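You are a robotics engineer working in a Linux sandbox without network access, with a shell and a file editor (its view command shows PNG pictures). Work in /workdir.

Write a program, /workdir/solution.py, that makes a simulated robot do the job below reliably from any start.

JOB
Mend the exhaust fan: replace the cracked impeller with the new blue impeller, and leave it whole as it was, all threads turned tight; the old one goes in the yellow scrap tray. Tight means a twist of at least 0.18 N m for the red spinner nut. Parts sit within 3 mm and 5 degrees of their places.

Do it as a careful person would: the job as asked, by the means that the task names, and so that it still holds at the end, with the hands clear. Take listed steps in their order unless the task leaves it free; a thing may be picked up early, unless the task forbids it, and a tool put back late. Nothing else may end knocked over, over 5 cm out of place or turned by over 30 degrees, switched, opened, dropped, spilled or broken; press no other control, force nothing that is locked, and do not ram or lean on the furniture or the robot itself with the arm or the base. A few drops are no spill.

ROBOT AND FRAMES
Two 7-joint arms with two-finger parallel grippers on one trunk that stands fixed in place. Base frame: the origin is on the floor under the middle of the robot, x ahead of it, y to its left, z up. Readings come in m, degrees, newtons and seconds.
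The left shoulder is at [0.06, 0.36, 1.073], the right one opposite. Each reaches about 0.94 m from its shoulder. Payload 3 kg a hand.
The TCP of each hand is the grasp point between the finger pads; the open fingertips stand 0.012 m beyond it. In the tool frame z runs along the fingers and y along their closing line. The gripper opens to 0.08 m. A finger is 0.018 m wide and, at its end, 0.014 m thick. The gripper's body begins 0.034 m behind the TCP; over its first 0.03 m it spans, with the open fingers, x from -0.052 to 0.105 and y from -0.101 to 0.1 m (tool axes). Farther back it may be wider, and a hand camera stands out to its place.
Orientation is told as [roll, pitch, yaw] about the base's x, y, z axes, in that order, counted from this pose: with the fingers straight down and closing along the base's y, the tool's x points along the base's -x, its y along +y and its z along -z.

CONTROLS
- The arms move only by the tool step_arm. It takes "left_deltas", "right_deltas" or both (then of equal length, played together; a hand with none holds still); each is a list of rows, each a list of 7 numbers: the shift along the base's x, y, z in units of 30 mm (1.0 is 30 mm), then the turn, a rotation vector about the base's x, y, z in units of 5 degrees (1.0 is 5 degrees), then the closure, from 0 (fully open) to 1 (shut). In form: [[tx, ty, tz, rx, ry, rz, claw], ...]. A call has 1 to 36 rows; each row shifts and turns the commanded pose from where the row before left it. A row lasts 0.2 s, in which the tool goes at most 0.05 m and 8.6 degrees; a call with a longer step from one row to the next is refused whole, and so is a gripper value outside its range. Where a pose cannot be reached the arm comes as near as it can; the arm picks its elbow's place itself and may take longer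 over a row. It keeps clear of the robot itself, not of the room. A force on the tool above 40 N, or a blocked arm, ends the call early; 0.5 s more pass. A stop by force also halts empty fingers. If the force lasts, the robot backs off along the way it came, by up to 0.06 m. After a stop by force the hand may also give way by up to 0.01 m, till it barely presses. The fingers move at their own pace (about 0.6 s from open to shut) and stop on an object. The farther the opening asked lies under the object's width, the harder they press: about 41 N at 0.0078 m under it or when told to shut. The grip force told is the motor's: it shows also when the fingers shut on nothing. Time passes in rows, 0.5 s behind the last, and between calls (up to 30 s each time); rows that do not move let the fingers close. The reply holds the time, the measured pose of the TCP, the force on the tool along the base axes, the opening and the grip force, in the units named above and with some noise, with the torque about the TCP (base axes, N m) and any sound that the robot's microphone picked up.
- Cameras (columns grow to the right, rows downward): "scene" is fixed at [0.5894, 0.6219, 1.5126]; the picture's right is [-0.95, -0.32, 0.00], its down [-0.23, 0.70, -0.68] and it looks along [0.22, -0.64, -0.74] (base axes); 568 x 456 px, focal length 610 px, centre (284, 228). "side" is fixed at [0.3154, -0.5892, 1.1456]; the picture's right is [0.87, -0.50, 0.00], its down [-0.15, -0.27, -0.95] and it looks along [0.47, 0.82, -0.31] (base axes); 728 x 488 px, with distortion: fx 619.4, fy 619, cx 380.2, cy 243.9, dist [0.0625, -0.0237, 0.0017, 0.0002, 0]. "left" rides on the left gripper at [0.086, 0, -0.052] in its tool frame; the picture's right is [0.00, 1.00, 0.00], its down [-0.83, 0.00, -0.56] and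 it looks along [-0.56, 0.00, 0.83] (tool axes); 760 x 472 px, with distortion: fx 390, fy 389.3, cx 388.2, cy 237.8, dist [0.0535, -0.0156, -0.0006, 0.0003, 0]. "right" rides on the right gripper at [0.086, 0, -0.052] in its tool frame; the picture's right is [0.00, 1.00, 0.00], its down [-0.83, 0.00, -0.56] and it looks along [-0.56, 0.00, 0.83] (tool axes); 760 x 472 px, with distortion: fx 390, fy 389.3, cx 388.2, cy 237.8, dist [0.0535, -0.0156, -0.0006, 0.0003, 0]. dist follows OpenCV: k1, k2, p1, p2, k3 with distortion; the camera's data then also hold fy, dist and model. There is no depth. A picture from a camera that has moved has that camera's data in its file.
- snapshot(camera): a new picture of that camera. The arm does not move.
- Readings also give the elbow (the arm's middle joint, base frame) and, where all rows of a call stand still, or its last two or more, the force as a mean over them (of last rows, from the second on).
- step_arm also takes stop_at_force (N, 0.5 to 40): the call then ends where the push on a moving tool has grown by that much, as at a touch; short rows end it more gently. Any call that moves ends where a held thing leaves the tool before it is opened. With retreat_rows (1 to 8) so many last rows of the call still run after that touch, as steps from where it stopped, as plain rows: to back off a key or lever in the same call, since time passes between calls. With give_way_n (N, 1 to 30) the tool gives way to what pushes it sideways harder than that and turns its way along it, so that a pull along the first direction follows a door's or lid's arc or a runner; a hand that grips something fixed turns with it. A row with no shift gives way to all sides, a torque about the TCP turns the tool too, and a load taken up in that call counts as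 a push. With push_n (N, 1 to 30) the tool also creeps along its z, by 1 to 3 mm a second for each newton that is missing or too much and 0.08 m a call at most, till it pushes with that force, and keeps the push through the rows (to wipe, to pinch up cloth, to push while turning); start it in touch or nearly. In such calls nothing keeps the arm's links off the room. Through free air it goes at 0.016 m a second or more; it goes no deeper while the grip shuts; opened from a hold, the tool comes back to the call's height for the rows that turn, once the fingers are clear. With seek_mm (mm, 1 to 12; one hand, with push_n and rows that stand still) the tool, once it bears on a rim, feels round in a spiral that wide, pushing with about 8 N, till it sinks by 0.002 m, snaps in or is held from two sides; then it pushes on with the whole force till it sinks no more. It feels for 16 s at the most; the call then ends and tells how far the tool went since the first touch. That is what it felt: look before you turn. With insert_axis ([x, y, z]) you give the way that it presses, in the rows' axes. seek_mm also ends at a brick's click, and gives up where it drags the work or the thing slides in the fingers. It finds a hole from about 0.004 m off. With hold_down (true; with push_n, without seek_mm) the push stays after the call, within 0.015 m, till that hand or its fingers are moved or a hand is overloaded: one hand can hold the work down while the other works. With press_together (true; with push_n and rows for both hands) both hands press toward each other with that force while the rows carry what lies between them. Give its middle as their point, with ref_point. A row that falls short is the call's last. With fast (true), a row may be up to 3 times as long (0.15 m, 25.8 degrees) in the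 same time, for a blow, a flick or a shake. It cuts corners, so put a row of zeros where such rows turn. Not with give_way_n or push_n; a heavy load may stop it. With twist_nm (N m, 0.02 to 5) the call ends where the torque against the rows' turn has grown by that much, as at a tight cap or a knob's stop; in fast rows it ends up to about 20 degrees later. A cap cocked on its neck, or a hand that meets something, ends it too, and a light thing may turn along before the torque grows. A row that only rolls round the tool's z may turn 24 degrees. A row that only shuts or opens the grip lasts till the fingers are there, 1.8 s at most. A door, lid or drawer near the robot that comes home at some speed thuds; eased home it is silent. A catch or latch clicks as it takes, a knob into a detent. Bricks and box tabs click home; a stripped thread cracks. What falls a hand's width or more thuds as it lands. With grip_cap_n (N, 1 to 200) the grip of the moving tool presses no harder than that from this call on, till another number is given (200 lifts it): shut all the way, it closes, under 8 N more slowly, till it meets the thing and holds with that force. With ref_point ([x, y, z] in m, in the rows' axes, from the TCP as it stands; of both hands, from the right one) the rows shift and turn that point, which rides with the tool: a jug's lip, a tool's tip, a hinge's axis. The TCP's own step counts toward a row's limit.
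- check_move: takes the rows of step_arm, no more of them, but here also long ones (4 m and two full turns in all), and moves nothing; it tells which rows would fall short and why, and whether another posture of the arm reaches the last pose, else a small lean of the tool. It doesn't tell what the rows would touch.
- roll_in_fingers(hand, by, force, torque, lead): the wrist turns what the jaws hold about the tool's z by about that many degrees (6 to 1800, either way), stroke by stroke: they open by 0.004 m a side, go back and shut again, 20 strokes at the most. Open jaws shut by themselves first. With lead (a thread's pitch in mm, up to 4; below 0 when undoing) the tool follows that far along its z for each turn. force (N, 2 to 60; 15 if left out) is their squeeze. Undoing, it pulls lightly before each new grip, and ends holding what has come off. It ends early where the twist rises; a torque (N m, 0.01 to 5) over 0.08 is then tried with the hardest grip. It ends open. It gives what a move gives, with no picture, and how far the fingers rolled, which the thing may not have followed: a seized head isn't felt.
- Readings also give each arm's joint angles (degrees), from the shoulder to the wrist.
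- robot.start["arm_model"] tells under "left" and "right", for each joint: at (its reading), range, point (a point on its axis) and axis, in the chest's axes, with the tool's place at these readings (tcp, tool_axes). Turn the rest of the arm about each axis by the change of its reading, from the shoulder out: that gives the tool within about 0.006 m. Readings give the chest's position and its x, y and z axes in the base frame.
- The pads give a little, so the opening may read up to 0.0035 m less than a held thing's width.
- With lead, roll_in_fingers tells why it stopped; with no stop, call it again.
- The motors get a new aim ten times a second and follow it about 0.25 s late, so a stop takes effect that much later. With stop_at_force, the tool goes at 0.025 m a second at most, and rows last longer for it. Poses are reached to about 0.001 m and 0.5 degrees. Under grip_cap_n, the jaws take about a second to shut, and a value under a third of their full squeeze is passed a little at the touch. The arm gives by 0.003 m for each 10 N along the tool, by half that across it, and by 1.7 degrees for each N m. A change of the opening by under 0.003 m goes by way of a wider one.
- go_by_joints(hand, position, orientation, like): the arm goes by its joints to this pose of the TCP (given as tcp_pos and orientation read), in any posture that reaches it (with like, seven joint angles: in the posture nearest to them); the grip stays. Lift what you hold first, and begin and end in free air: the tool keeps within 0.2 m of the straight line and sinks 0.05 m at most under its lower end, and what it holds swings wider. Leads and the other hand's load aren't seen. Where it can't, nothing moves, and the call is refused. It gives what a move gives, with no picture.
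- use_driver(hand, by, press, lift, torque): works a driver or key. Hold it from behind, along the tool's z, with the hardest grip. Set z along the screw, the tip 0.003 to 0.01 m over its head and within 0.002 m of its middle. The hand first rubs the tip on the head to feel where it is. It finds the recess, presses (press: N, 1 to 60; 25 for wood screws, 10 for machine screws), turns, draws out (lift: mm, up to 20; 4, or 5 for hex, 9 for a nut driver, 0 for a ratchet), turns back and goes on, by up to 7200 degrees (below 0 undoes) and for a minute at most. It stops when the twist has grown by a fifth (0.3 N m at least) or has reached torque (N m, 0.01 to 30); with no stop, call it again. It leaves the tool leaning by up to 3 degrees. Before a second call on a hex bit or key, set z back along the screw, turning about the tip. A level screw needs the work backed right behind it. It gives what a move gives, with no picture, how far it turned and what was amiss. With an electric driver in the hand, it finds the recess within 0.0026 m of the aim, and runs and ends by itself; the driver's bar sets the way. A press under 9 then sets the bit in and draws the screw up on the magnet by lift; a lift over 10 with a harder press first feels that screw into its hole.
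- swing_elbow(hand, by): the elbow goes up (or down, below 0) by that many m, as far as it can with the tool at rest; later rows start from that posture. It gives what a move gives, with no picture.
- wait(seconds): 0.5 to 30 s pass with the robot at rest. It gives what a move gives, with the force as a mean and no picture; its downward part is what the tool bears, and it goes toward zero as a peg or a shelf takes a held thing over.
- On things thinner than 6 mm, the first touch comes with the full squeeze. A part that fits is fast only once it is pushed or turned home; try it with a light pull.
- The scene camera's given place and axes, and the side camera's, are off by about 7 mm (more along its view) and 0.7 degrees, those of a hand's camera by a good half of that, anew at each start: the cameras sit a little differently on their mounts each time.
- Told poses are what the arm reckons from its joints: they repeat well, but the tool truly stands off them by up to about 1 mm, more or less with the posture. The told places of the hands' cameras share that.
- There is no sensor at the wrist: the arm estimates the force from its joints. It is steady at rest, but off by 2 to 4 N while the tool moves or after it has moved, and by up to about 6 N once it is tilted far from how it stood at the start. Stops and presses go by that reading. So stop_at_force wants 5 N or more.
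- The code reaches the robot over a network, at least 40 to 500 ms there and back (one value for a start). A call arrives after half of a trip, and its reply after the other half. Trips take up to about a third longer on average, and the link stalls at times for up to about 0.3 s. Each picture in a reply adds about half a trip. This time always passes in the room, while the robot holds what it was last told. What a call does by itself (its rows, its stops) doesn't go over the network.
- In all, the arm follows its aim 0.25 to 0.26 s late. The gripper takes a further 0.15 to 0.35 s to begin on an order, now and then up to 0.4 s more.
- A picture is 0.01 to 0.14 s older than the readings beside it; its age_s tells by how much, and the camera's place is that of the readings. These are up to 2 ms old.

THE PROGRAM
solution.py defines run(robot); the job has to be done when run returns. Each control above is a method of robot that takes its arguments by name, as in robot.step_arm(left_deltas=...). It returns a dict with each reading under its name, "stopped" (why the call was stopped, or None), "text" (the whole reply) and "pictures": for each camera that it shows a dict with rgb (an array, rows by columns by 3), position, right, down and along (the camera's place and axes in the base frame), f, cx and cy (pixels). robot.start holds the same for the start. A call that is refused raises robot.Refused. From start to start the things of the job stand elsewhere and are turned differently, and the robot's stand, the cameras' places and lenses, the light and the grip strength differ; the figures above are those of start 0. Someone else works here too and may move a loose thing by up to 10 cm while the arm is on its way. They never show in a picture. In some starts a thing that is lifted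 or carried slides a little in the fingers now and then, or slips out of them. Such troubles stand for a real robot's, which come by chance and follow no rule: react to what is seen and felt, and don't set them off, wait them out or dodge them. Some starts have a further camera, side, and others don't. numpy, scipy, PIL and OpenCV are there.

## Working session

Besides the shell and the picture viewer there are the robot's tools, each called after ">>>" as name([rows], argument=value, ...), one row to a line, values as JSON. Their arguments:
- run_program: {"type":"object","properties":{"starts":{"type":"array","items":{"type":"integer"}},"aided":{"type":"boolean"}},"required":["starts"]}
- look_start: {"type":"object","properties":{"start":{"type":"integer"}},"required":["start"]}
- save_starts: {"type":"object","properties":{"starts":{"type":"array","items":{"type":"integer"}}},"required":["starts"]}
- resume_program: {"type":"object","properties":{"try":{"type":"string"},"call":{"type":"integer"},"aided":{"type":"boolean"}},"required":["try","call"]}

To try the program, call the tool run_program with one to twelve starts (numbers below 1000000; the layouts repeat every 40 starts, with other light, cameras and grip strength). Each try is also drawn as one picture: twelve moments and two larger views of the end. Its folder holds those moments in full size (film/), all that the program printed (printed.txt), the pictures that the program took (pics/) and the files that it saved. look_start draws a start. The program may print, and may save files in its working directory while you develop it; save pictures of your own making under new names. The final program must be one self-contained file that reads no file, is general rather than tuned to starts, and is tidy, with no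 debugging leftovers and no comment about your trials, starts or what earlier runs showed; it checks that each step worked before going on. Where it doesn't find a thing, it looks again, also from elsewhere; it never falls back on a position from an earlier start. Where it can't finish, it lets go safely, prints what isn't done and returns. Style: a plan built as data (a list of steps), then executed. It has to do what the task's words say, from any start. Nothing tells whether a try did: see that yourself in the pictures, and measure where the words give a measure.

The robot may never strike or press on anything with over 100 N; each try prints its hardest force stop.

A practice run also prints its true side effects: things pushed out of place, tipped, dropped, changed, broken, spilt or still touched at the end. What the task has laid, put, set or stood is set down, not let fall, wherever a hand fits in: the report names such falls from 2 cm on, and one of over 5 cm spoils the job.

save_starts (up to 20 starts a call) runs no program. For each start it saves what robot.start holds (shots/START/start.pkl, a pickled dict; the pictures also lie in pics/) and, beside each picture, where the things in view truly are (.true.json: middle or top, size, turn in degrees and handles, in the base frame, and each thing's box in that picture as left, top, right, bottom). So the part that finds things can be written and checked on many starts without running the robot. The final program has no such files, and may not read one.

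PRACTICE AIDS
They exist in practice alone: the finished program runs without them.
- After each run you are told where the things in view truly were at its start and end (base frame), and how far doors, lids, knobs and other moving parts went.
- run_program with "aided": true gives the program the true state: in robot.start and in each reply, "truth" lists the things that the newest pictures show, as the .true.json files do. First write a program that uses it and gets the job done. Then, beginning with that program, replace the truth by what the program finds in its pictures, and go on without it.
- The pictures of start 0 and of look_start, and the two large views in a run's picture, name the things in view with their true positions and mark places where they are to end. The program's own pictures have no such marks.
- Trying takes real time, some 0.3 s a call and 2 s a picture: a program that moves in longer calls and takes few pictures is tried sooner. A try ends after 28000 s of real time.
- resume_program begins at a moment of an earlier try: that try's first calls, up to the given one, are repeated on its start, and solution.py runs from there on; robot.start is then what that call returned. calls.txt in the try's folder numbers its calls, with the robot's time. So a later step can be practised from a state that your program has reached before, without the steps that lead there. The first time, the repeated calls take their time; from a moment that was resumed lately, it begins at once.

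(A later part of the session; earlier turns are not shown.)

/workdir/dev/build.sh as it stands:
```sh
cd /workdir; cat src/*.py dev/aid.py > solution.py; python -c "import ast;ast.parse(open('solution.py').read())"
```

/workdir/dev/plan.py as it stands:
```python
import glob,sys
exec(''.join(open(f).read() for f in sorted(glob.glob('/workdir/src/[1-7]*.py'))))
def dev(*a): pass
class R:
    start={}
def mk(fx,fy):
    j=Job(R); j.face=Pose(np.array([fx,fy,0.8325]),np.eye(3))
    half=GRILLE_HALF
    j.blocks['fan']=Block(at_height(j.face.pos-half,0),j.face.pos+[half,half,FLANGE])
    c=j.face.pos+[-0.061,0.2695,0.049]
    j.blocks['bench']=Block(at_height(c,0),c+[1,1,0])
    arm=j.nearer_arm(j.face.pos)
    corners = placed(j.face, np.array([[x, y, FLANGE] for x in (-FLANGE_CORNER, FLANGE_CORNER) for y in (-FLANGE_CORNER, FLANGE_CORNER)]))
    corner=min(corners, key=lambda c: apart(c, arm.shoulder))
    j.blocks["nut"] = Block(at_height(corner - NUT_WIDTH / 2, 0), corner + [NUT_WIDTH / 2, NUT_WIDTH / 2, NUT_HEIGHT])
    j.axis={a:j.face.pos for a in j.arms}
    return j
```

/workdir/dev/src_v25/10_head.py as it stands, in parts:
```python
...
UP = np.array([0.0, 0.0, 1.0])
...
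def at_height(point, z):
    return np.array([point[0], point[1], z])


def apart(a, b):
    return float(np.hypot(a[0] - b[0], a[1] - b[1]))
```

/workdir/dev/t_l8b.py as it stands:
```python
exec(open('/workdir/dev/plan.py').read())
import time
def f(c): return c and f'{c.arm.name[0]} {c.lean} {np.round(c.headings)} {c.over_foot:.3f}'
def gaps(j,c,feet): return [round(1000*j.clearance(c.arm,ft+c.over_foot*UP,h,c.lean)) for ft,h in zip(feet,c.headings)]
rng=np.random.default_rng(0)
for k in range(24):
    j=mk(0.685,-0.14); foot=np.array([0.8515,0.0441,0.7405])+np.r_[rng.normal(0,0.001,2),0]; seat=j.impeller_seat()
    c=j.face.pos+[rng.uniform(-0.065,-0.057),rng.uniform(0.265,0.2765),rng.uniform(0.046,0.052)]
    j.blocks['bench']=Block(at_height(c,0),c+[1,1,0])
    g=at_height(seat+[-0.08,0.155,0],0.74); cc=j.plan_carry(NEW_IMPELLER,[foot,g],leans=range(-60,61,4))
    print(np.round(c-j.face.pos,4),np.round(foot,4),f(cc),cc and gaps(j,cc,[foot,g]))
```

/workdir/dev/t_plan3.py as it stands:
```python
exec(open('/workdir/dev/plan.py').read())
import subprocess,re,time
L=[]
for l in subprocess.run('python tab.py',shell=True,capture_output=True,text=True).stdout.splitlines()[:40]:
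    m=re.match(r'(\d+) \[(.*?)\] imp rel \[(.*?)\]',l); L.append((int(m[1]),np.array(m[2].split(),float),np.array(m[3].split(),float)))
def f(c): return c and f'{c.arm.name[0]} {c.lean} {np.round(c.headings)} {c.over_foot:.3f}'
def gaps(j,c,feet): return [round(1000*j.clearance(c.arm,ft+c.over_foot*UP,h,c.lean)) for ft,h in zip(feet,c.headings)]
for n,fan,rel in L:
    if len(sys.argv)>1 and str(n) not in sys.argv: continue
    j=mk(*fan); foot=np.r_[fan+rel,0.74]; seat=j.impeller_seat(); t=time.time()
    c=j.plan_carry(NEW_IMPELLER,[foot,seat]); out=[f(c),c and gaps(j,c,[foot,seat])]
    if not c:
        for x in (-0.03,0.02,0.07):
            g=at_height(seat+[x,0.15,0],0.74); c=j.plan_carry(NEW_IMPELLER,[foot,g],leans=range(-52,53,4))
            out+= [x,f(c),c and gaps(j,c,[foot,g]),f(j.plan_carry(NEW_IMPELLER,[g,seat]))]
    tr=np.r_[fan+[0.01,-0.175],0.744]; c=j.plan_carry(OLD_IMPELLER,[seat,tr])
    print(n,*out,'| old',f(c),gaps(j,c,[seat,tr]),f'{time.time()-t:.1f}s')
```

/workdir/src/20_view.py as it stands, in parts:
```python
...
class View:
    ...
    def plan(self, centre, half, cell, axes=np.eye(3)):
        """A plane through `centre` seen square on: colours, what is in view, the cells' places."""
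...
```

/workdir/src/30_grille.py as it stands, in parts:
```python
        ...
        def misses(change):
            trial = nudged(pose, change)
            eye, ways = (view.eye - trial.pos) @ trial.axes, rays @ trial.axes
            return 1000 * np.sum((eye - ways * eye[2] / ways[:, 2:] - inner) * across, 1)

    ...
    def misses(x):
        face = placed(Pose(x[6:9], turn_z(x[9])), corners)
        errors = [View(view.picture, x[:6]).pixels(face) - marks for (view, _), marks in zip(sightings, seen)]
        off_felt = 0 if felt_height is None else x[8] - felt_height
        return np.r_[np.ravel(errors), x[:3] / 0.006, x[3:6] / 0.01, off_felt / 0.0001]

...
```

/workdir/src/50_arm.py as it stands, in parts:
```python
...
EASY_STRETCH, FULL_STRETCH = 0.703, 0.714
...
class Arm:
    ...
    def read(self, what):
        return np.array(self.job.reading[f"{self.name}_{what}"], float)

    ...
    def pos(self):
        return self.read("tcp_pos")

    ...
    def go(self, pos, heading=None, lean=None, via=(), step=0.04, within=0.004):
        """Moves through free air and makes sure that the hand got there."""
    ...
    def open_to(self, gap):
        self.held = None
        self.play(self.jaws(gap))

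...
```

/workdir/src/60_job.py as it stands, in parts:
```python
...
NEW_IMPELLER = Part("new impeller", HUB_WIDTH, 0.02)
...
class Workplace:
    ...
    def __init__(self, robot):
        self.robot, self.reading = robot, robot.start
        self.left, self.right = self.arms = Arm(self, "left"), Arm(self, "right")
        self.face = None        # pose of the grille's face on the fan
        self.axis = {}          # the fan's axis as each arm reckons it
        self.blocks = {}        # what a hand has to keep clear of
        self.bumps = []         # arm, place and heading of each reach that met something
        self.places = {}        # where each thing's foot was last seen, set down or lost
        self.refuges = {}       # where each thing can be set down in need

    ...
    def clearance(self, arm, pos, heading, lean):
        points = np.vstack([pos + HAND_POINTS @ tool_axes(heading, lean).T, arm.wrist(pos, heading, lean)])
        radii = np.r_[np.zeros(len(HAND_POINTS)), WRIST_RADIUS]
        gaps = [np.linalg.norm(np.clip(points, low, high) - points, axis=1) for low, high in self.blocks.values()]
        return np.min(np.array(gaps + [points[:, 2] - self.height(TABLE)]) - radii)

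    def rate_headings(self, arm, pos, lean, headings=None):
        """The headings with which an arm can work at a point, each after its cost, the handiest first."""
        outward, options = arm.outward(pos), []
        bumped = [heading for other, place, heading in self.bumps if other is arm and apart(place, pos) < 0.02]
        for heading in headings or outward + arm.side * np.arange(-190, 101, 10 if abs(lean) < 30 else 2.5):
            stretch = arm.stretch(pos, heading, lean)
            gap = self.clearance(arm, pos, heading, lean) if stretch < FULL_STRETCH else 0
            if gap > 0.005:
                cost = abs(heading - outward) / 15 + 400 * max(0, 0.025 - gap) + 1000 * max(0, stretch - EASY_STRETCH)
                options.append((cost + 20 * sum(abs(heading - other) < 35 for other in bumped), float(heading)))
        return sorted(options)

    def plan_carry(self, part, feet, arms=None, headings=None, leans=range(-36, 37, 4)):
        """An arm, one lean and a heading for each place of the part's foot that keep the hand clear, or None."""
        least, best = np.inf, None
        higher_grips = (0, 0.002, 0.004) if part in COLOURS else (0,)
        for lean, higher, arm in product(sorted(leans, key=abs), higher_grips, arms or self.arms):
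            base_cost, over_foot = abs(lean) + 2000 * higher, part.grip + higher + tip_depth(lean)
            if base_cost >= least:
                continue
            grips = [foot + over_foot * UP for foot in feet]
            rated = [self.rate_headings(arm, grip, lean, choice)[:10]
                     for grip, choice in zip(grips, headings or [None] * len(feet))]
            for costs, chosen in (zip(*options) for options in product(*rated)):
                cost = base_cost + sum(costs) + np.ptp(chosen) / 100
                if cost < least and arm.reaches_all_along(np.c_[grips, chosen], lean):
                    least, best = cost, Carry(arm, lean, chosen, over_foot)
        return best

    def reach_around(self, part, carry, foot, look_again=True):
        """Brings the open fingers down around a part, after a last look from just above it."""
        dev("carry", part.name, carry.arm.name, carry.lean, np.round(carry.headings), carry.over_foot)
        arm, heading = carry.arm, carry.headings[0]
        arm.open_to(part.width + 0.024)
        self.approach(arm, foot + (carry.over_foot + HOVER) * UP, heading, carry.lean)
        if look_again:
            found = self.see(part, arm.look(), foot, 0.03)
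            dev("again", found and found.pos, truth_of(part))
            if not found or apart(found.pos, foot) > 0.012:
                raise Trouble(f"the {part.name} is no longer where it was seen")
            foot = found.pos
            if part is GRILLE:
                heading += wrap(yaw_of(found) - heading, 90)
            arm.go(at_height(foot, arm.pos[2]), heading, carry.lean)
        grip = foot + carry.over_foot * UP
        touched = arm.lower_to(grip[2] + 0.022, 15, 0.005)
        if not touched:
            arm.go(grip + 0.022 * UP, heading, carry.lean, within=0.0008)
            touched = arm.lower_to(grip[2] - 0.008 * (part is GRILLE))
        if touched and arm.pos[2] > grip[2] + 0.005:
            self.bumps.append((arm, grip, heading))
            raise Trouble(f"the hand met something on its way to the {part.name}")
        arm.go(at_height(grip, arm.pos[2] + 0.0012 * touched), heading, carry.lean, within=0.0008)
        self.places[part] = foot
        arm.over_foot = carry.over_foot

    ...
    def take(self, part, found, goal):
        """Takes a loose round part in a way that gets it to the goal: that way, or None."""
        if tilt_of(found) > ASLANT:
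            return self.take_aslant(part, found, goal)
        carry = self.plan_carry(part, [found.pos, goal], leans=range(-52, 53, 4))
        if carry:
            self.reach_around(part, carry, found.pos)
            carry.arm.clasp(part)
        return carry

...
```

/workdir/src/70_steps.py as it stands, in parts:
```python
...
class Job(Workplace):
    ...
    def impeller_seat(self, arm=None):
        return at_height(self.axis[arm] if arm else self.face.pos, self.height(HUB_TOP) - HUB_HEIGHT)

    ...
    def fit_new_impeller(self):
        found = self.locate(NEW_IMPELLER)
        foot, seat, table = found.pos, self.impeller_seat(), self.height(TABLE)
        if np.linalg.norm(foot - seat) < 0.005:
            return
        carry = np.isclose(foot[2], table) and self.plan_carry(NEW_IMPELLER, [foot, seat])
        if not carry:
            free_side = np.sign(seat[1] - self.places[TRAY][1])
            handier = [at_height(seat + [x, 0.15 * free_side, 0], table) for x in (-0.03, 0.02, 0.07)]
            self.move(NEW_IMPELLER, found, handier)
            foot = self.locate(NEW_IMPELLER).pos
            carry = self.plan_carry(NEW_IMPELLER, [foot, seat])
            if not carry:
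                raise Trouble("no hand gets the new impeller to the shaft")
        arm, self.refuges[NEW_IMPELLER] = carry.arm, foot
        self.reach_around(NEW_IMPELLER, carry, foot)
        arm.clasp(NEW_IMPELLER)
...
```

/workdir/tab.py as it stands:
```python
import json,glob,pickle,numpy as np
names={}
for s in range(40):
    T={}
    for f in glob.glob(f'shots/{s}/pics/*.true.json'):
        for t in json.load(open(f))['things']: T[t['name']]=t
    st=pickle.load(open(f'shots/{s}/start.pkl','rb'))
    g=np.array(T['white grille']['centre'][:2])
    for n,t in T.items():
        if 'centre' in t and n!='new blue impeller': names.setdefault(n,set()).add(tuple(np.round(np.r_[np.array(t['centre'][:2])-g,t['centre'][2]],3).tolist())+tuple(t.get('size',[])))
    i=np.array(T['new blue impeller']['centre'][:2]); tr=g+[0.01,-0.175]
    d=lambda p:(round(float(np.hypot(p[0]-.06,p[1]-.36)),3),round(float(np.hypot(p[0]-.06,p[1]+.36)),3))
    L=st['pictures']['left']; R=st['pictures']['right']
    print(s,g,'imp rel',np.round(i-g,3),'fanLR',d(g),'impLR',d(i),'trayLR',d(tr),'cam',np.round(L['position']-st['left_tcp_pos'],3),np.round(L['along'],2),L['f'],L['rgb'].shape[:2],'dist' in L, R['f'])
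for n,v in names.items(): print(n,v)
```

```bash
cd /workdir && python - <<'EOF'
import re
p='src/60_job.py'; s=open(p).read()
s=s.replace("""                cost = abs(heading - outward) / 15 + 400 * max(0, 0.025 - gap) + 1000 * max(0, stretch - EASY_STRETCH)
                options.append((cost + 20 * sum(abs(heading - other) < 35 for other in bumped), float(heading)))
""","""                cost = (abs(heading - outward) / 15 + np.interp(gap, (0.005, 0.011, 0.025), (17, 5.6, 0))
                        + 1000 * max(0, stretch - EASY_STRETCH) + 20 * sum(abs(heading - h) < 35 for h in failed))
                options.append((cost, float(heading)))
""")
s=s.replace("""        bumped = [heading for other, place, heading in self.bumps if other is arm and apart(place, pos) < 0.02]
""","""        failed = [heading for other, place, heading in self.misses if other is arm and apart(place, pos) < 0.02]
""")
s=s.replace("""        self.bumps = []         # arm, place and heading of each reach that met something
""","""        self.misses = []        # arm, place and heading of each reach that did not get to its part
""")
s=s.replace("""        arm, heading = carry.arm, carry.headings[0]
        arm.open_to(part.width + 0.024)
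""","""        arm, heading = carry.arm, carry.headings[0]
        self.misses.append((arm, foot, heading))
        arm.open_to(part.width + 0.024)
""")
s=s.replace("""            self.bumps.append((arm, grip, heading))
""","")
s=s.replace("""        arm.go(at_height(grip, arm.pos[2] + 0.0012 * touched), heading, carry.lean, within=0.0008)
""","""        arm.go(at_height(grip, arm.pos[2] + 0.0012 * touched), heading, carry.lean, within=0.0008)
        self.misses.pop()
""")
s=s.replace("leans=range(-52, 53, 4)","leans=range(-56, 37, 4)")
open(p,'w').write(s)
p='src/70_steps.py'; s=open(p).read()
s=s.replace("handier = [at_height(seat + [x, 0.15 * free_side, 0], table) for x in (-0.03, 0.02, 0.07)]","handier = [at_height(seat + [x, 0.155 * free_side, 0], table) for x in (-0.08, -0.02, 0.1)]")
open(p,'w').write(s)
p='dev/t_plan3.py'; s=open(p).read()
s=s.replace("(-0.03,0.02,0.07)","(-0.08,-0.02,0.1)").replace("[x,0.15,0]","[x,0.155,0]").replace("range(-52,53,4)","range(-56,37,4)")
open(p,'w').write(s)
p='dev/t_l8b.py'; s=open(p).read()
s=s.replace("range(-60,61,4)","range(-56,37,4)")
open(p,'w').write(s)
EOF
grep -n "bumps" src/*.py dev/aid.py dev/drop.py; python dev/t_plan3.py & python dev/t_l8b.py > /tmp/l8b.txt; wait; cat /tmp/l8b.txt
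```

```text
0 l 0 [ 50. -22.] 0.032 [18, 29] | old r 16 [40. 48.] 0.034 [11, 24] 0.6s
1 l 0 [51.  7.] 0.032 [14, 24] | old r 0 [27. 63.] 0.032 [29, 32] 0.4s
2 l 0 [ 54. -27.] 0.032 [14, 29] | old r 0 [-11.  66.] 0.032 [26, 36] 0.3s
3 l 0 [ 55. -29.] 0.032 [14, 29] | old r 0 [-9. 57.] 0.032 [25, 24] 0.4s
4 l 0 [ 45. -29.] 0.032 [14, 29] | old r 0 [-9. 57.] 0.032 [25, 24] 0.4s
5 l -8 [ 54. -27.] 0.033 [11, 27] | old r 0 [-11.  66.] 0.032 [26, 36] 0.7s
6 r 0 [79. 18.] 0.032 [14, 28] | old r 0 [18. 64.] 0.032 [28, 33] 0.4s
7 l 0 [-84. -26.] 0.032 [12, 29] | old r 0 [-16.  61.] 0.032 [27, 29] 0.4s
8 None None -0.08 l -48 [-147. -182.] 0.035 [8, 19] r 0 [-45.  19.] 0.032 -0.02 None None r 0 [72. 19.] 0.032 0.1 r -40 [217. 217.] 0.039 [7, 7] l 8 [ 15. -89.] 0.033 | old r 0 [19. 64.] 0.032 [28, 33] 10.6s
9 l 0 [42.  9.] 0.032 [13, 25] | old r 0 [25. 62.] 0.032 [29, 31] 0.3s
10 l 0 [-52. -24.] 0.032 [20, 29] | old r 4 [-18.  60.] 0.033 [25, 30] 0.4s
11 r 0 [57. 23.] 0.032 [14, 29] | old r 0 [23. 59.] 0.032 [29, 26] 0.2s
12 l 0 [ 84. -27.] 0.032 [14, 29] | old r 0 [-11.  66.] 0.032 [26, 36] 0.6s
13 l 0 [ 53. -29.] 0.032 [16, 29] | old r 0 [-9. 57.] 0.032 [25, 24] 0.4s
14 l 0 [-58. -29.] 0.032 [22, 29] | old r 0 [-9. 57.] 0.032 [25, 24] 0.3s
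15 r 0 [87. 27.] 0.032 [14, 29] | old r 0 [27. 63.] 0.032 [29, 32] 0.4s
16 l 0 [ 84. -27.] 0.032 [14, 29] | old r 0 [-11.  66.] 0.032 [26, 36] 0.6s
17 l 0 [-52.   7.] 0.032 [25, 24] | old r 0 [27. 63.] 0.032 [29, 32] 0.2s
18 l 0 [ 56. -29.] 0.032 [14, 29] | old r 0 [-9. 57.] 0.032 [25, 24] 0.3s
19 l 0 [ 68. -27.] 0.032 [14, 29] | old r 0 [-11.  66.] 0.032 [26, 36] 0.3s
20 r 0 [54. 23.] 0.032 [14, 29] | old r 0 [23. 59.] 0.032 [29, 26] 0.1s
21 l 0 [ 55. -29.] 0.032 [16, 29] | old r 0 [-9. 57.] 0.032 [25, 24] 0.3s
22 r 0 [62. 19.] 0.032 [14, 28] | old r 0 [19. 64.] 0.032 [28, 33] 0.2s
23 l 12 [-49. -39.] 0.034 [13, 12] | old r 0 [24. 61.] 0.032 [29, 30] 0.6s
24 l 4 [33. 19.] 0.033 [9, 24] | old r 0 [25. 62.] 0.032 [29, 31] 0.7s
25 l -12 [-137. -219.] 0.034 [6, 12] | old r 0 [24. 61.] 0.032 [29, 30] 1.3s
26 r 0 [69. 25.] 0.032 [21, 29] | old r 0 [25. 62.] 0.032 [29, 31] 0.1s
27 l 0 [ 80. -22.] 0.032 [14, 29] | old r 16 [40. 48.] 0.034 [11, 24] 0.6s
28 r 0 [63. 19.] 0.032 [14, 28] | old r 0 [19. 64.] 0.032 [28, 33] 0.2s
29 l 0 [-52. -22.] 0.032 [23, 29] | old r 16 [40. 48.] 0.034 [11, 24] 0.5s
30 l 0 [62.  7.] 0.032 [13, 24] | old r 0 [27. 63.] 0.032 [29, 32] 0.3s
31 l 0 [-56. -27.] 0.032 [24, 29] | old r 0 [-11.  66.] 0.032 [26, 36] 0.2s
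32 r 0 [68. 27.] 0.032 [13, 29] | old r 0 [27. 63.] 0.032 [29, 32] 0.2s
33 l 0 [-53. -26.] 0.032 [22, 29] | old r 0 [-16.  61.] 0.032 [27, 29] 0.3s
34 l 0 [60.  7.] 0.032 [14, 24] | old r 0 [27. 63.] 0.032 [29, 32] 0.5s
35 r 0 [-55.  22.] 0.032 [27, 29] | old r 0 [22. 58.] 0.032 [29, 25] 0.2s
36 r 0 [69. 27.] 0.032 [14, 29] | old r 0 [27. 63.] 0.032 [29, 32] 0.2s
37 l -8 [-58. -29.] 0.033 [12, 27] | old r 0 [-9. 57.] 0.032 [25, 24] 0.7s
38 l 4 [ 0. 17.] 0.033 [24, 25] | old r 0 [27. 63.] 0.032 [29, 32] 0.3s
39 r 0 [63. 22.] 0.032 [14, 29] | old r 0 [22. 58.] 0.032 [29, 25] 0.1s
[-0.0647  0.2652  0.0509] [0.8516 0.044  0.7405] None None
[-0.0592  0.2713  0.0516] [0.8519 0.0454 0.7405] l -48 [-147. -182.] 0.035 [6, 19]
[-0.0581  0.2654  0.0504] [0.8509 0.0441 0.7405] None None
[-0.0607  0.2684  0.0485] [0.8508 0.0436 0.7405] l -48 [-147. -182.] 0.035 [5, 19]
[-0.0596  0.2724  0.0497] [0.8514 0.0455 0.7405] l -48 [-147. -182.] 0.035 [7, 19]
[-0.0572  0.2729  0.0499] [0.8516 0.0434 0.7405] l -48 [-147. -182.] 0.035 [10, 19]
[-0.0639  0.2733  0.0492] [0.8505 0.0439 0.7405] l -48 [-147. -182.] 0.035 [10, 19]
[-0.0579  0.2757  0.0481] [0.8519 0.0434 0.7405] l -44 [-149. -187.] 0.035 [8, 23]
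[-0.0602  0.2689  0.0483] [0.8502 0.0456 0.7405] l -52 [-147. -177.] 0.034 [5, 14]
[-0.06   0.266  0.051] [0.8512 0.0456 0.7405] None None
[-0.058   0.2657  0.048 ] [0.8519 0.0429 0.7405] l -56 [-147. -175.] 0.034 [6, 10]
[-0.0586  0.2677  0.0463] [0.8519 0.0445 0.7405] l -56 [-147. -175.] 0.034 [6, 10]
[-0.0643  0.2717  0.0478] [0.8511 0.0429 0.7405] l -48 [-147. -182.] 0.035 [9, 19]
[-0.0575  0.2692  0.0466] [0.8512 0.0457 0.7405] l -52 [-147. -177.] 0.034 [5, 14]
[-0.0615  0.276   0.049 ] [0.8516 0.0448 0.7405] l -44 [-149. -187.] 0.035 [7, 23]
[-0.057   0.2759  0.0488] [0.8521 0.0459 0.7405] l -48 [-147. -182.] 0.035 [10, 19]
[-0.0608  0.274   0.0485] [0.8515 0.0461 0.7405] l -44 [-147. -187.] 0.035 [7, 22]
[-0.0575  0.2663  0.0504] [0.8504 0.0428 0.7405] l -52 [-147. -177.] 0.034 [5, 14]
[-0.0649  0.2749  0.0519] [0.8507 0.0458 0.7405] l -48 [-147. -182.] 0.035 [9, 19]
[-0.0572  0.2752  0.0509] [0.8508 0.0443 0.7405] l -44 [-147. -187.] 0.035 [9, 23]
[-0.0586  0.2756  0.0476] [0.8502 0.0427 0.7405] l -44 [-147. -187.] 0.035 [11, 23]
[-0.0576  0.2655  0.0504] [0.8504 0.045  0.7405] None None
[-0.0592  0.2652  0.0505] [0.8492 0.0445 0.7405] l -52 [-144. -180.] 0.036 [5, 16]
[-0.0645  0.2747  0.0464] [0.8517 0.0448 0.7405] l -48 [-147. -182.] 0.035 [10, 19]
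```

```bash
cd /workdir && python - <<'EOF'
p='src/60_job.py'; s=open(p).read()
s=s.replace("def rate_headings(self, arm, pos, lean, headings=None):","def rate_headings(self, arm, pos, lean, headings=None, least_gap=0.005):")
s=s.replace("            if gap > 0.005:\n","            if gap > least_gap:\n")
s=s.replace("np.interp(gap, (0.005, 0.011, 0.025), (17, 5.6, 0))","np.interp(gap, (0, 0.005, 0.011, 0.025), (60, 17, 5.6, 0))")
s=s.replace("leans=range(-36, 37, 4)):","leans=range(-36, 37, 4), least_gap=0.005):")
s=s.replace("rated = [self.rate_headings(arm, grip, lean, choice)[:10]","rated = [self.rate_headings(arm, grip, lean, choice, least_gap)[:10]")
s=s.replace("leans=range(-56, 37, 4))","leans=range(-56, 37, 4), least_gap=0.001)")
open(p,'w').write(s)
for p in ('dev/t_plan3.py','dev/t_l8b.py'):
    s=open(p).read()
    s=s.replace("range(-56,37,4)","range(-56,37,4),least_gap=0.001")
    open(p,'w').write(s)
EOF
python dev/t_l8b.py > /tmp/l8b.txt & 
cat > dev/t_grid.py <<'EOF'
exec(open('/workdir/dev/plan.py').read())
def gaps(j,c,feet): return min(round(1000*j.clearance(c.arm,ft+c.over_foot*UP,h,c.lean)) for ft,h in zip(feet,c.headings))
for fan in eval(sys.argv[1]):
    j=mk(*fan); seat=j.impeller_seat(); print(fan)
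    for y in (0.21,0.18,0.15,0.125):
        row=[]
        for x in (-0.09,-0.05,0,0.05,0.09,0.13,0.17):
            foot=at_height(seat+[x,y,0],0.74)
            c=j.plan_carry(NEW_IMPELLER,[foot,seat])
            if c: row.append(f'{c.arm.name[0]}{c.lean:+3d}/{gaps(j,c,[foot,seat]):2d}  '); continue
            for k,gx in enumerate((-0.08,-0.02,0.1)):
                g=at_height(seat+[gx,0.155,0],0.74); c=j.plan_carry(NEW_IMPELLER,[foot,g],leans=range(-56,37,4),least_gap=0.001)
                if c: row.append(f'{c.arm.name[0]}{c.lean:+3d}/{gaps(j,c,[foot,g]):2d}*{k}'); break
            else: row.append('  NONE   ')
        print(y,*row,flush=True)
EOF
timeout 550 python dev/t_grid.py "[(0.685,-0.14),(0.685,0.01),(0.735,-0.04),(0.785,0.06)]"; wait; cat /tmp/l8b.txt
```

```text
(0.685, -0.14)
0.21 r +0/13   r +4/ 9   r +4/ 8   r +8/10   l+12/11   r+36/ 4*0   NONE   
0.18 r +0/28   r +0/21   r +0/14   r +0/14   l +4/11   r-28/ 6   l-48/ 7*0
0.15 r +0/23   r +0/14   r +0/14   r +0/14   r +4/10   l+16/13   l+32/11  
0.125 r +0/13   r +0/14   r +0/14   r +0/12   r +0/14   r+16/13   r+28/15  
(0.685, 0.01)
0.21 l +0/15   l +4/ 9   l +4/ 9   l +4/ 9   l +4/10   l +4/10   l+32/ 5  
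0.18 l +0/28   l +0/23   l +0/11   l +0/12   l +0/13   l +0/29   l+16/11  
0.15 l +0/22   l +0/16   l -4/12   l +0/14   l +0/16   l +0/17   l+12/16  
0.125 l +0/ 7   r-12/11   l-12/12   l +0/14   l +0/14   l +0/23   l+12/16  
(0.735, -0.04)
0.21 r +4/18   r+12/12   l +4/ 8   l +4/ 8   l +0/ 6   l-48/ 7*0   NONE   
0.18 r +0/29   l +0/22   l +0/14   l +0/14   l -4/22   l-32/ 7   l-52/ 6*0
0.15 l +0/21   r +0/12   l +0/14   l +0/14   l +4/12   l+20/18   l+36/10  
0.125 r +0/14   r +0/14   l +0/ 9   l +0/13   l+16/10   l+24/13   l-44/12*0
(0.785, 0.06)
0.21 l +0/15   l +0/ 6   l +4/ 9   l +4/ 9   l-44/ 9*0   NONE      NONE   
0.18 l +0/29   l +0/21   l +0/12   l +0/14   l+20/ 6   l-48/11*0   NONE   
0.15 l +0/21   l +0/19   l +0/11   l +0/13   l+16/ 6   l+32/ 5     NONE   
0.125 l +0/ 5   l +8/ 7   l +0/ 9   l +0/12   l+24/ 9   l+32/ 5     NONE   
[-0.0647  0.2652  0.0509] [0.8516 0.044  0.7405] l -56 [-147. -175.] 0.034 [5, 10]
[-0.0592  0.2713  0.0516] [0.8519 0.0454 0.7405] l -48 [-147. -182.] 0.035 [6, 19]
[-0.0581  0.2654  0.0504] [0.8509 0.0441 0.7405] l -56 [-147. -175.] 0.034 [5, 10]
[-0.0607  0.2684  0.0485] [0.8508 0.0436 0.7405] l -48 [-147. -182.] 0.035 [5, 19]
[-0.0596  0.2724  0.0497] [0.8514 0.0455 0.7405] l -48 [-147. -182.] 0.035 [7, 19]
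[-0.0572  0.2729  0.0499] [0.8516 0.0434 0.7405] l -48 [-147. -182.] 0.035 [10, 19]
[-0.0639  0.2733  0.0492] [0.8505 0.0439 0.7405] l -48 [-147. -182.] 0.035 [10, 19]
[-0.0579  0.2757  0.0481] [0.8519 0.0434 0.7405] l -44 [-149. -187.] 0.035 [8, 23]
[-0.0602  0.2689  0.0483] [0.8502 0.0456 0.7405] l -52 [-147. -177.] 0.034 [5, 14]
[-0.06   0.266  0.051] [0.8512 0.0456 0.7405] l -56 [-147. -175.] 0.034 [4, 10]
[-0.058   0.2657  0.048 ] [0.8519 0.0429 0.7405] l -56 [-147. -175.] 0.034 [6, 10]
[-0.0586  0.2677  0.0463] [0.8519 0.0445 0.7405] l -52 [-147. -177.] 0.034 [5, 14]
[-0.0643  0.2717  0.0478] [0.8511 0.0429 0.7405] l -48 [-147. -182.] 0.035 [9, 19]
[-0.0575  0.2692  0.0466] [0.8512 0.0457 0.7405] l -52 [-147. -177.] 0.034 [5, 14]
[-0.0615  0.276   0.049 ] [0.8516 0.0448 0.7405] l -44 [-149. -187.] 0.035 [7, 23]
[-0.057   0.2759  0.0488] [0.8521 0.0459 0.7405] l -48 [-147. -182.] 0.035 [10, 19]
[-0.0608  0.274   0.0485] [0.8515 0.0461 0.7405] l -44 [-147. -187.] 0.035 [7, 22]
[-0.0575  0.2663  0.0504] [0.8504 0.0428 0.7405] l -52 [-147. -177.] 0.034 [5, 14]
[-0.0649  0.2749  0.0519] [0.8507 0.0458 0.7405] l -48 [-147. -182.] 0.035 [9, 19]
[-0.0572  0.2752  0.0509] [0.8508 0.0443 0.7405] l -44 [-147. -187.] 0.035 [9, 23]
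[-0.0586  0.2756  0.0476] [0.8502 0.0427 0.7405] l -44 [-147. -187.] 0.035 [11, 23]
[-0.0576  0.2655  0.0504] [0.8504 0.045  0.7405] l -56 [-147. -175.] 0.034 [4, 10]
[-0.0592  0.2652  0.0505] [0.8492 0.0445 0.7405] l -52 [-144. -180.] 0.036 [5, 16]
[-0.0645  0.2747  0.0464] [0.8517 0.0448 0.7405] l -48 [-147. -182.] 0.035 [10, 19]
```

```bash
cd /workdir && sh dev/build.sh
```

```text
(no output)
```

>>> run_program(starts=[168,208,85,93,104,105,77,63], aided=true)

```text
start 168: the program ran to its end; ended at 526 s after 193 calls; force stops 0; side effects: none; picture: runs/029_start168/film.png
truly, at the start (base frame, m): new blue impeller middle [0.851, 0.042, 0.756], turned -103.0 degrees; red spinner nut middle [0.685, -0.14, 0.815], turned -90.0 degrees; white grille middle [0.685, -0.14, 0.822], turned -90.0 degrees; cracked impeller middle [0.685, -0.142, 0.79], turned -90.0 degrees; scrap top [0.695, -0.315, 0.744], turned -90.0 degrees; kitchen scale tare button middle [0.724, 0.265, 0.899], slid to -0.0 (shut 0.0, open 0.002); white outlet module middle [0.64, -0.48, 0.754], turned -90.0 degrees; white switch module middle [0.64, -0.549, 0.756], turned -90.0 degrees; yellow scrap tray middle [0.695, -0.315, 0.752], turned -90.0 degrees; black fuse module middle [0.64, -0.606, 0.758], turned -90.0 degrees; speed knob middle [0.75, -0.455, 0.749], turned -90.0 degrees; kitchen scale middle [0.81, 0.32, 0.889], turned -90.0 degrees; white switch module middle [0.64, -0.663, 0.756], turned -90.0 degrees
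truly, at the end (base frame, m): new blue impeller middle [0.686, -0.142, 0.79], turned -71.0 degrees; red spinner nut middle [0.685, -0.14, 0.815], turned 93.0 degrees; white grille middle [0.685, -0.14, 0.822], turned -90.0 degrees; cracked impeller middle [0.696, -0.316, 0.76], turned -38.0 degrees; scrap top [0.695, -0.315, 0.744], turned -90.0 degrees; kitchen scale tare button middle [0.724, 0.265, 0.899], slid to -0.0 (shut 0.0, open 0.002); white outlet module middle [0.64, -0.48, 0.754], turned -90.0 degrees; kitchen scale middle [0.81, 0.32, 0.889], turned -90.0 degrees; yellow scrap tray middle [0.695, -0.315, 0.752], turned -90.0 degrees; white switch module middle [0.64, -0.549, 0.756], turned -90.0 degrees; black fuse module middle [0.64, -0.606, 0.758], turned -90.0 degrees
truly, parts that move: kitchen scale tare button slides from 0 (shut) to 2 (open) mm: -0 at the start, -0 to -0 on the way, -0 at the end; right test bench drawer slides from 0 (shut) to 385 (open) mm: 0 at the start, 0 to 0 on the way, 0 at the end; red test button slides from 0 (shut) to 4 (open) mm: -0 at the start, -0 to -0 on the way, -0 at the end; tester power switch slides from 0 (shut) to 18 (open) mm: 0 at the start, 0 to 0 on the way, 0 at the end; tester needle turns from 0 (shut) to 95 (open) degrees: 0 at the start, 0 to 0 on the way, 0 at the end; heat knob turns from 0 (shut) to 270 (open) degrees: 0 at the start, 0 to 0 on the way, 0 at the end
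The nut held against a twist of 0.21 N m.
The fan is mended.

start 208: the program ran to its end; ended at 486 s after 194 calls; force stops 0; side effects: none; picture: runs/029_start208/film.png
truly, at the start (base frame, m): new blue impeller middle [0.851, 0.042, 0.756], turned -103.0 degrees; red spinner nut middle [0.685, -0.14, 0.815], turned -90.0 degrees; white grille middle [0.685, -0.14, 0.822], turned -90.0 degrees; cracked impeller middle [0.685, -0.142, 0.79], turned -90.0 degrees; scrap top [0.695, -0.315, 0.744], turned -90.0 degrees; kitchen scale tare button middle [0.724, 0.265, 0.899], slid to -0.0 (shut 0.0, open 0.002); white outlet module middle [0.64, -0.48, 0.754], turned -90.0 degrees; white switch module middle [0.64, -0.549, 0.756], turned -90.0 degrees; yellow scrap tray middle [0.695, -0.315, 0.752], turned -90.0 degrees; black fuse module middle [0.64, -0.606, 0.758], turned -90.0 degrees; speed knob middle [0.75, -0.455, 0.749], turned -90.0 degrees; kitchen scale middle [0.81, 0.32, 0.889], turned -90.0 degrees; white switch module middle [0.64, -0.663, 0.756], turned -90.0 degrees; grey regulator module middle [0.64, -0.732, 0.759], turned -90.0 degrees
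truly, at the end (base frame, m): new blue impeller middle [0.685, -0.143, 0.79], turned -84.0 degrees; red spinner nut middle [0.685, -0.14, 0.815], turned 85.0 degrees; white grille middle [0.685, -0.14, 0.822], turned -90.0 degrees; cracked impeller middle [0.695, -0.317, 0.76], turned -39.0 degrees; scrap top [0.695, -0.315, 0.744], turned -90.0 degrees; kitchen scale tare button middle [0.724, 0.265, 0.899], slid to -0.0 (shut 0.0, open 0.002); white outlet module middle [0.64, -0.48, 0.754], turned -90.0 degrees; kitchen scale middle [0.81, 0.32, 0.889], turned -90.0 degrees; yellow scrap tray middle [0.695, -0.315, 0.752], turned -90.0 degrees; white switch module middle [0.64, -0.549, 0.756], turned -90.0 degrees; black fuse module middle [0.64, -0.606, 0.758], turned -90.0 degrees
truly, parts that move: kitchen scale tare button slides from 0 (shut) to 2 (open) mm: -0 at the start, -0 to -0 on the way, -0 at the end; right test bench drawer slides from 0 (shut) to 385 (open) mm: 0 at the start, 0 to 0 on the way, 0 at the end; red test button slides from 0 (shut) to 4 (open) mm: -0 at the start, -0 to -0 on the way, -0 at the end; tester needle turns from 0 (shut) to 95 (open) degrees: 0 at the start, 0 to 0 on the way, 0 at the end; heat knob turns from 0 (shut) to 270 (open) degrees: 0 at the start, 0 to 0 on the way, 0 at the end
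The nut held against a twist of 0.21 N m.
The fan is mended.

start 85: the program ran to its end; ended at 458 s after 173 calls; force stops 0; side effects: none; picture: runs/029_start85/film.png
truly, at the start (base frame, m): new blue impeller middle [0.712, 0.172, 0.756], turned 89.0 degrees; red spinner nut middle [0.735, 0.01, 0.815], turned -90.0 degrees; white grille middle [0.735, 0.01, 0.822], turned -90.0 degrees; cracked impeller middle [0.735, 0.008, 0.79], turned -90.0 degrees; scrap top [0.745, -0.165, 0.744], turned -90.0 degrees; kitchen scale tare button middle [0.774, 0.415, 0.899], slid to -0.0 (shut 0.0, open 0.002); white outlet module middle [0.69, -0.33, 0.754], turned -90.0 degrees; white switch module middle [0.69, -0.399, 0.756], turned -90.0 degrees; yellow scrap tray middle [0.745, -0.165, 0.752], turned -90.0 degrees; kitchen scale middle [0.86, 0.47, 0.889], turned -90.0 degrees; black fuse module middle [0.69, -0.456, 0.758], turned -90.0 degrees; speed knob middle [0.8, -0.305, 0.749], turned -90.0 degrees; white switch module middle [0.69, -0.513, 0.756], turned -90.0 degrees
truly, at the end (base frame, m): new blue impeller middle [0.734, 0.012, 0.79], turned 119.0 degrees; red spinner nut middle [0.735, 0.01, 0.815], turned 93.0 degrees; white grille middle [0.735, 0.01, 0.822], turned -90.0 degrees; cracked impeller middle [0.746, -0.165, 0.76], turned -5.0 degrees; scrap top [0.745, -0.165, 0.744], turned -90.0 degrees; kitchen scale tare button middle [0.774, 0.415, 0.899], slid to -0.0 (shut 0.0, open 0.002); white switch module middle [0.69, -0.399, 0.756], turned -90.0 degrees; white outlet module middle [0.69, -0.33, 0.754], turned -90.0 degrees; black fuse module middle [0.69, -0.456, 0.758], turned -90.0 degrees;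 white switch module middle [0.69, -0.513, 0.756], turned -90.0 degrees
truly, parts that move: kitchen scale tare button slides from 0 (shut) to 2 (open) mm: -0 at the start, -0 to -0 on the way, -0 at the end; right test bench drawer slides from 0 (shut) to 385 (open) mm: 0 at the start, 0 to 0 on the way, 0 at the end; red test button slides from 0 (shut) to 4 (open) mm: -0 at the start, -0 to -0 on the way, -0 at the end; tester power switch slides from 0 (shut) to 18 (open) mm: 0 at the start, 0 to 0 on the way, 0 at the end; tester needle turns from 0 (shut) to 95 (open) degrees: 0 at the start, 0 to 0 on the way, 0 at the end
The nut held against a twist of 0.21 N m.
The fan is mended.

start 93: the program ran to its end; ended at 468 s after 170 calls; force stops 0; side effects: none; picture: runs/029_start93/film.png
truly, at the start (base frame, m): new blue impeller middle [0.646, 0.184, 0.756], turned -148.0 degrees; red spinner nut middle [0.685, 0.01, 0.815], turned -90.0 degrees; white grille middle [0.685, 0.01, 0.822], turned -90.0 degrees; cracked impeller middle [0.685, 0.008, 0.79], turned -90.0 degrees; scrap top [0.695, -0.165, 0.744], turned -90.0 degrees; kitchen scale tare button middle [0.724, 0.415, 0.899], slid to -0.0 (shut 0.0, open 0.002); white outlet module middle [0.64, -0.33, 0.754], turned -90.0 degrees; white switch module middle [0.64, -0.399, 0.756], turned -90.0 degrees; black fuse module middle [0.64, -0.456, 0.758], turned -90.0 degrees; speed knob middle [0.75, -0.305, 0.749], turned -90.0 degrees; kitchen scale middle [0.81, 0.47, 0.889], turned -90.0 degrees; yellow scrap tray middle [0.695, -0.165, 0.752], turned -90.0 degrees; white switch module middle [0.64, -0.513, 0.756], turned -90.0 degrees; grey regulator module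 middle [0.64, -0.582, 0.759], turned -90.0 degrees; exhaust fan leaflet middle [0.958, 0.016, 0.873], turned -95.0 degrees
truly, at the end (base frame, m): new blue impeller middle [0.683, 0.012, 0.79], turned 129.0 degrees; red spinner nut middle [0.685, 0.01, 0.815], turned 84.0 degrees; white grille middle [0.685, 0.01, 0.822], turned -90.0 degrees; cracked impeller middle [0.698, -0.168, 0.76], turned -15.0 degrees; scrap top [0.695, -0.165, 0.744], turned -90.0 degrees; kitchen scale tare button middle [0.724, 0.415, 0.899], slid to -0.0 (shut 0.0, open 0.002); white switch module middle [0.64, -0.399, 0.756], turned -90.0 degrees; white outlet module middle [0.64, -0.33, 0.754], turned -90.0 degrees; black fuse module middle [0.64, -0.456, 0.758], turned -90.0 degrees; white switch module middle [0.64, -0.513, 0.756], turned -90.0 degrees; kitchen scale middle [0.81, 0.47, 0.889], turned -90.0 degrees; grey regulator module middle [0.64, -0.582, 0.759], turned -90.0 degrees; speed knob middle [0.75, -0.305, 0.749], turned -90.0 degrees
truly, parts that move: kitchen scale tare button slides from 0 (shut) to 2 (open) mm: -0 at the start, -0 to -0 on the way, -0 at the end; right test bench drawer slides from 0 (shut) to 385 (open) mm: 0 at the start, 0 to 0 on the way, 0 at the end; red test button slides from 0 (shut) to 4 (open) mm: -0 at the start, -0 to -0 on the way, -0 at the end; tester power switch slides from 0 (shut) to 18 (open) mm: 0 at the start, 0 to 0 on the way, 0 at the end; tester needle turns from 0 (shut) to 95 (open) degrees: 0 at the start, 0 to 0 on the way, 0 at the end
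The nut held against a twist of 0.21 N m.
The fan is mended.

start 104: the program ran to its end; ended at 472 s after 179 calls; force stops 0; side effects: none; picture: runs/029_start104/film.png
truly, at the start (base frame, m): new blue impeller middle [0.828, 0.123, 0.756], turned 119.0 degrees; red spinner nut middle [0.735, -0.04, 0.815], turned -90.0 degrees; white grille middle [0.735, -0.04, 0.822], turned -90.0 degrees; cracked impeller middle [0.735, -0.042, 0.79], turned -90.0 degrees; scrap top [0.745, -0.215, 0.744], turned -90.0 degrees; kitchen scale tare button middle [0.774, 0.365, 0.899], slid to -0.0 (shut 0.0, open 0.002); white outlet module middle [0.69, -0.38, 0.754], turned -90.0 degrees; white switch module middle [0.69, -0.449, 0.756], turned -90.0 degrees; yellow scrap tray middle [0.745, -0.215, 0.752], turned -90.0 degrees; kitchen scale middle [0.86, 0.42, 0.889], turned -90.0 degrees; speed knob middle [0.8, -0.355, 0.749], turned -90.0 degrees; black fuse module middle [0.69, -0.506, 0.758], turned -90.0 degrees; white switch module middle [0.69, -0.563, 0.756], turned -90.0 degrees; grey regulator module middle [0.69, -0.632, 0.759], turned -90.0 degrees
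truly, at the end (base frame, m): new blue impeller middle [0.734, -0.038, 0.79], turned 116.0 degrees; red spinner nut middle [0.735, -0.04, 0.815], turned 93.0 degrees; white grille middle [0.735, -0.04, 0.822], turned -90.0 degrees; cracked impeller middle [0.745, -0.216, 0.76], turned -46.0 degrees; scrap top [0.745, -0.215, 0.744], turned -90.0 degrees; kitchen scale tare button middle [0.774, 0.365, 0.899], slid to -0.0 (shut 0.0, open 0.002); white outlet module middle [0.69, -0.38, 0.754], turned -90.0 degrees; white switch module middle [0.69, -0.449, 0.756], turned -90.0 degrees; black fuse module middle [0.69, -0.506, 0.758], turned -90.0 degrees; white switch module middle [0.69, -0.563, 0.756], turned -90.0 degrees
truly, parts that move: kitchen scale tare button slides from 0 (shut) to 2 (open) mm: -0 at the start, -0 to -0 on the way, -0 at the end; right test bench drawer slides from 0 (shut) to 385 (open) mm: 0 at the start, 0 to 0 on the way, 0 at the end; red test button slides from 0 (shut) to 4 (open) mm: -0 at the start, -0 to -0 on the way, -0 at the end; tester power switch slides from 0 (shut) to 18 (open) mm: 0 at the start, 0 to 0 on the way, 0 at the end; tester needle turns from 0 (shut) to 95 (open) degrees: 0 at the start, 0 to 0 on the way, 0 at the end; heat knob turns from 0 (shut) to 270 (open) degrees: 0 at the start, 0 to 0 on the way, 0 at the end
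The nut held against a twist of 0.21 N m.
The fan is mended.

start 105: the program ran to its end; ended at 445 s after 178 calls; force stops 0; side effects: none; picture: runs/029_start105/film.png
truly, at the start (base frame, m): new blue impeller middle [0.803, 0.136, 0.756], turned -102.0 degrees; red spinner nut middle [0.785, -0.04, 0.815], turned -90.0 degrees; white grille middle [0.785, -0.04, 0.822], turned -90.0 degrees; cracked impeller middle [0.785, -0.042, 0.79], turned -90.0 degrees; scrap top [0.795, -0.215, 0.744], turned -90.0 degrees; kitchen scale tare button middle [0.824, 0.365, 0.899], slid to -0.0 (shut 0.0, open 0.002); white outlet module middle [0.74, -0.38, 0.754], turned -90.0 degrees; white switch module middle [0.74, -0.449, 0.756], turned -90.0 degrees; kitchen scale middle [0.91, 0.42, 0.889], turned -90.0 degrees; black fuse module middle [0.74, -0.506, 0.758], turned -90.0 degrees; yellow scrap tray middle [0.795, -0.215, 0.752], turned -90.0 degrees; speed knob middle [0.85, -0.355, 0.749], turned -90.0 degrees; white switch module middle [0.74, -0.563, 0.756], turned -90.0 degrees
truly, at the end (base frame, m): new blue impeller middle [0.782, -0.04, 0.79], turned 176.0 degrees; red spinner nut middle [0.785, -0.04, 0.815], turned 90.0 degrees; white grille middle [0.785, -0.04, 0.822], turned -90.0 degrees; cracked impeller middle [0.793, -0.216, 0.76], turned -46.0 degrees; scrap top [0.795, -0.215, 0.744], turned -90.0 degrees; kitchen scale tare button middle [0.824, 0.365, 0.899], slid to -0.0 (shut 0.0, open 0.002); white outlet module middle [0.74, -0.38, 0.754], turned -90.0 degrees; white switch module middle [0.74, -0.449, 0.756], turned -90.0 degrees
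truly, parts that move: kitchen scale tare button slides from 0 (shut) to 2 (open) mm: -0 at the start, -0 to -0 on the way, -0 at the end; right test bench drawer slides from 0 (shut) to 385 (open) mm: 0 at the start, 0 to 0 on the way, 0 at the end; red test button slides from 0 (shut) to 4 (open) mm: -0 at the start, -0 to -0 on the way, -0 at the end; tester power switch slides from 0 (shut) to 18 (open) mm: 0 at the start, 0 to 0 on the way, 0 at the end; tester needle turns from 0 (shut) to 95 (open) degrees: 0 at the start, 0 to 0 on the way, 0 at the end
The nut held against a twist of 0.21 N m.
The fan is mended.

start 77: the program ran to its end; ended at 511 s after 199 calls; force stops 0; side effects: none; picture: runs/029_start77/film.png
truly, at the start (base frame, m): new blue impeller middle [0.657, 0.168, 0.756], turned 112.0 degrees; red spinner nut middle [0.685, 0.01, 0.815], turned -90.0 degrees; white grille middle [0.685, 0.01, 0.822], turned -90.0 degrees; cracked impeller middle [0.685, 0.008, 0.79], turned -90.0 degrees; scrap top [0.695, -0.165, 0.744], turned -90.0 degrees; white outlet module middle [0.64, -0.33, 0.754], turned -90.0 degrees; kitchen scale tare button middle [0.724, 0.415, 0.899], slid to -0.0 (shut 0.0, open 0.002); yellow scrap tray middle [0.695, -0.165, 0.752], turned -90.0 degrees; speed knob middle [0.75, -0.305, 0.749], turned -90.0 degrees; white switch module middle [0.64, -0.399, 0.756], turned -90.0 degrees; black fuse module middle [0.64, -0.456, 0.758], turned -90.0 degrees; white switch module middle [0.64, -0.513, 0.756], turned -90.0 degrees; kitchen scale middle [0.81, 0.47, 0.889], turned -90.0 degrees
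truly, at the end (base frame, m): new blue impeller middle [0.687, 0.012, 0.79], turned 37.0 degrees; red spinner nut middle [0.685, 0.01, 0.815], turned 86.0 degrees; white grille middle [0.685, 0.01, 0.822], turned -90.0 degrees; cracked impeller middle [0.697, -0.168, 0.76], turned -17.0 degrees; scrap top [0.695, -0.165, 0.744], turned -90.0 degrees; kitchen scale tare button middle [0.724, 0.415, 0.899], slid to -0.0 (shut 0.0, open 0.002); white switch module middle [0.64, -0.399, 0.756], turned -90.0 degrees; white outlet module middle [0.64, -0.33, 0.754], turned -90.0 degrees; black fuse module middle [0.64, -0.456, 0.758], turned -90.0 degrees; white switch module middle [0.64, -0.513, 0.756], turned -90.0 degrees; kitchen scale middle [0.81, 0.47, 0.889], turned -90.0 degrees; grey regulator module middle [0.64, -0.582, 0.759], turned -90.0 degrees; speed knob middle [0.75, -0.305, 0.749], turned -90.0 degrees
truly, parts that move: kitchen scale tare button slides from 0 (shut) to 2 (open) mm: -0 at the start, -0 to -0 on the way, -0 at the end; red test button slides from 0 (shut) to 4 (open) mm: -0 at the start, -0 to -0 on the way, -0 at the end; right test bench drawer slides from 0 (shut) to 385 (open) mm: 0 at the start, 0 to 0 on the way, 0 at the end; tester power switch slides from 0 (shut) to 18 (open) mm: 0 at the start, 0 to 0 on the way, 0 at the end; tester needle turns from 0 (shut) to 95 (open) degrees: 0 at the start, 0 to 0 on the way, 0 at the end
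Could not fit the new impeller: the new impeller slipped out of the fingers.
The nut held against a twist of 0.21 N m.
Could not put the grille on: the fingers did not close on the grille (gap 0.000 m).
The fan is mended.

start 63: the program ran to its end; ended at 459 s after 180 calls; force stops 0; side effects: none; picture: runs/029_start63/film.png
truly, at the start (base frame, m): new blue impeller middle [0.753, 0.117, 0.756], turned -49.0 degrees; red spinner nut middle [0.785, -0.04, 0.815], turned -90.0 degrees; white grille middle [0.785, -0.04, 0.822], turned -90.0 degrees; cracked impeller middle [0.785, -0.042, 0.79], turned -90.0 degrees; scrap top [0.795, -0.215, 0.744], turned -90.0 degrees; kitchen scale middle [0.91, 0.42, 0.889], turned -90.0 degrees; white outlet module middle [0.74, -0.38, 0.754], turned -90.0 degrees
truly, at the end (base frame, m): new blue impeller middle [0.787, -0.042, 0.79], turned -39.0 degrees; red spinner nut middle [0.785, -0.04, 0.815], turned 87.0 degrees; white grille middle [0.785, -0.04, 0.822], turned -90.0 degrees; cracked impeller middle [0.795, -0.217, 0.76], turned -45.0 degrees; scrap top [0.795, -0.215, 0.744], turned -90.0 degrees; white outlet module middle [0.74, -0.38, 0.754], turned -90.0 degrees; white switch module middle [0.74, -0.449, 0.756], turned -90.0 degrees
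truly, parts that move: kitchen scale tare button slides from 0 (shut) to 2 (open) mm: -0 at the start, -0 to -0 on the way, -0 at the end; right test bench drawer slides from 0 (shut) to 385 (open) mm: 0 at the start, 0 to 0 on the way, 0 at the end; red test button slides from 0 (shut) to 4 (open) mm: -0 at the start, -0 to -0 on the way, -0 at the end; tester power switch slides from 0 (shut) to 18 (open) mm: 0 at the start, 0 to 0 on the way, 0 at the end; tester needle turns from 0 (shut) to 95 (open) degrees: 0 at the start, 0 to 0 on the way, 0 at the end; heat knob turns from 0 (shut) to 270 (open) degrees: 0 at the start, 0 to 0 on the way, 0 at the end
The nut held against a twist of 0.21 N m.
The fan is mended.
```

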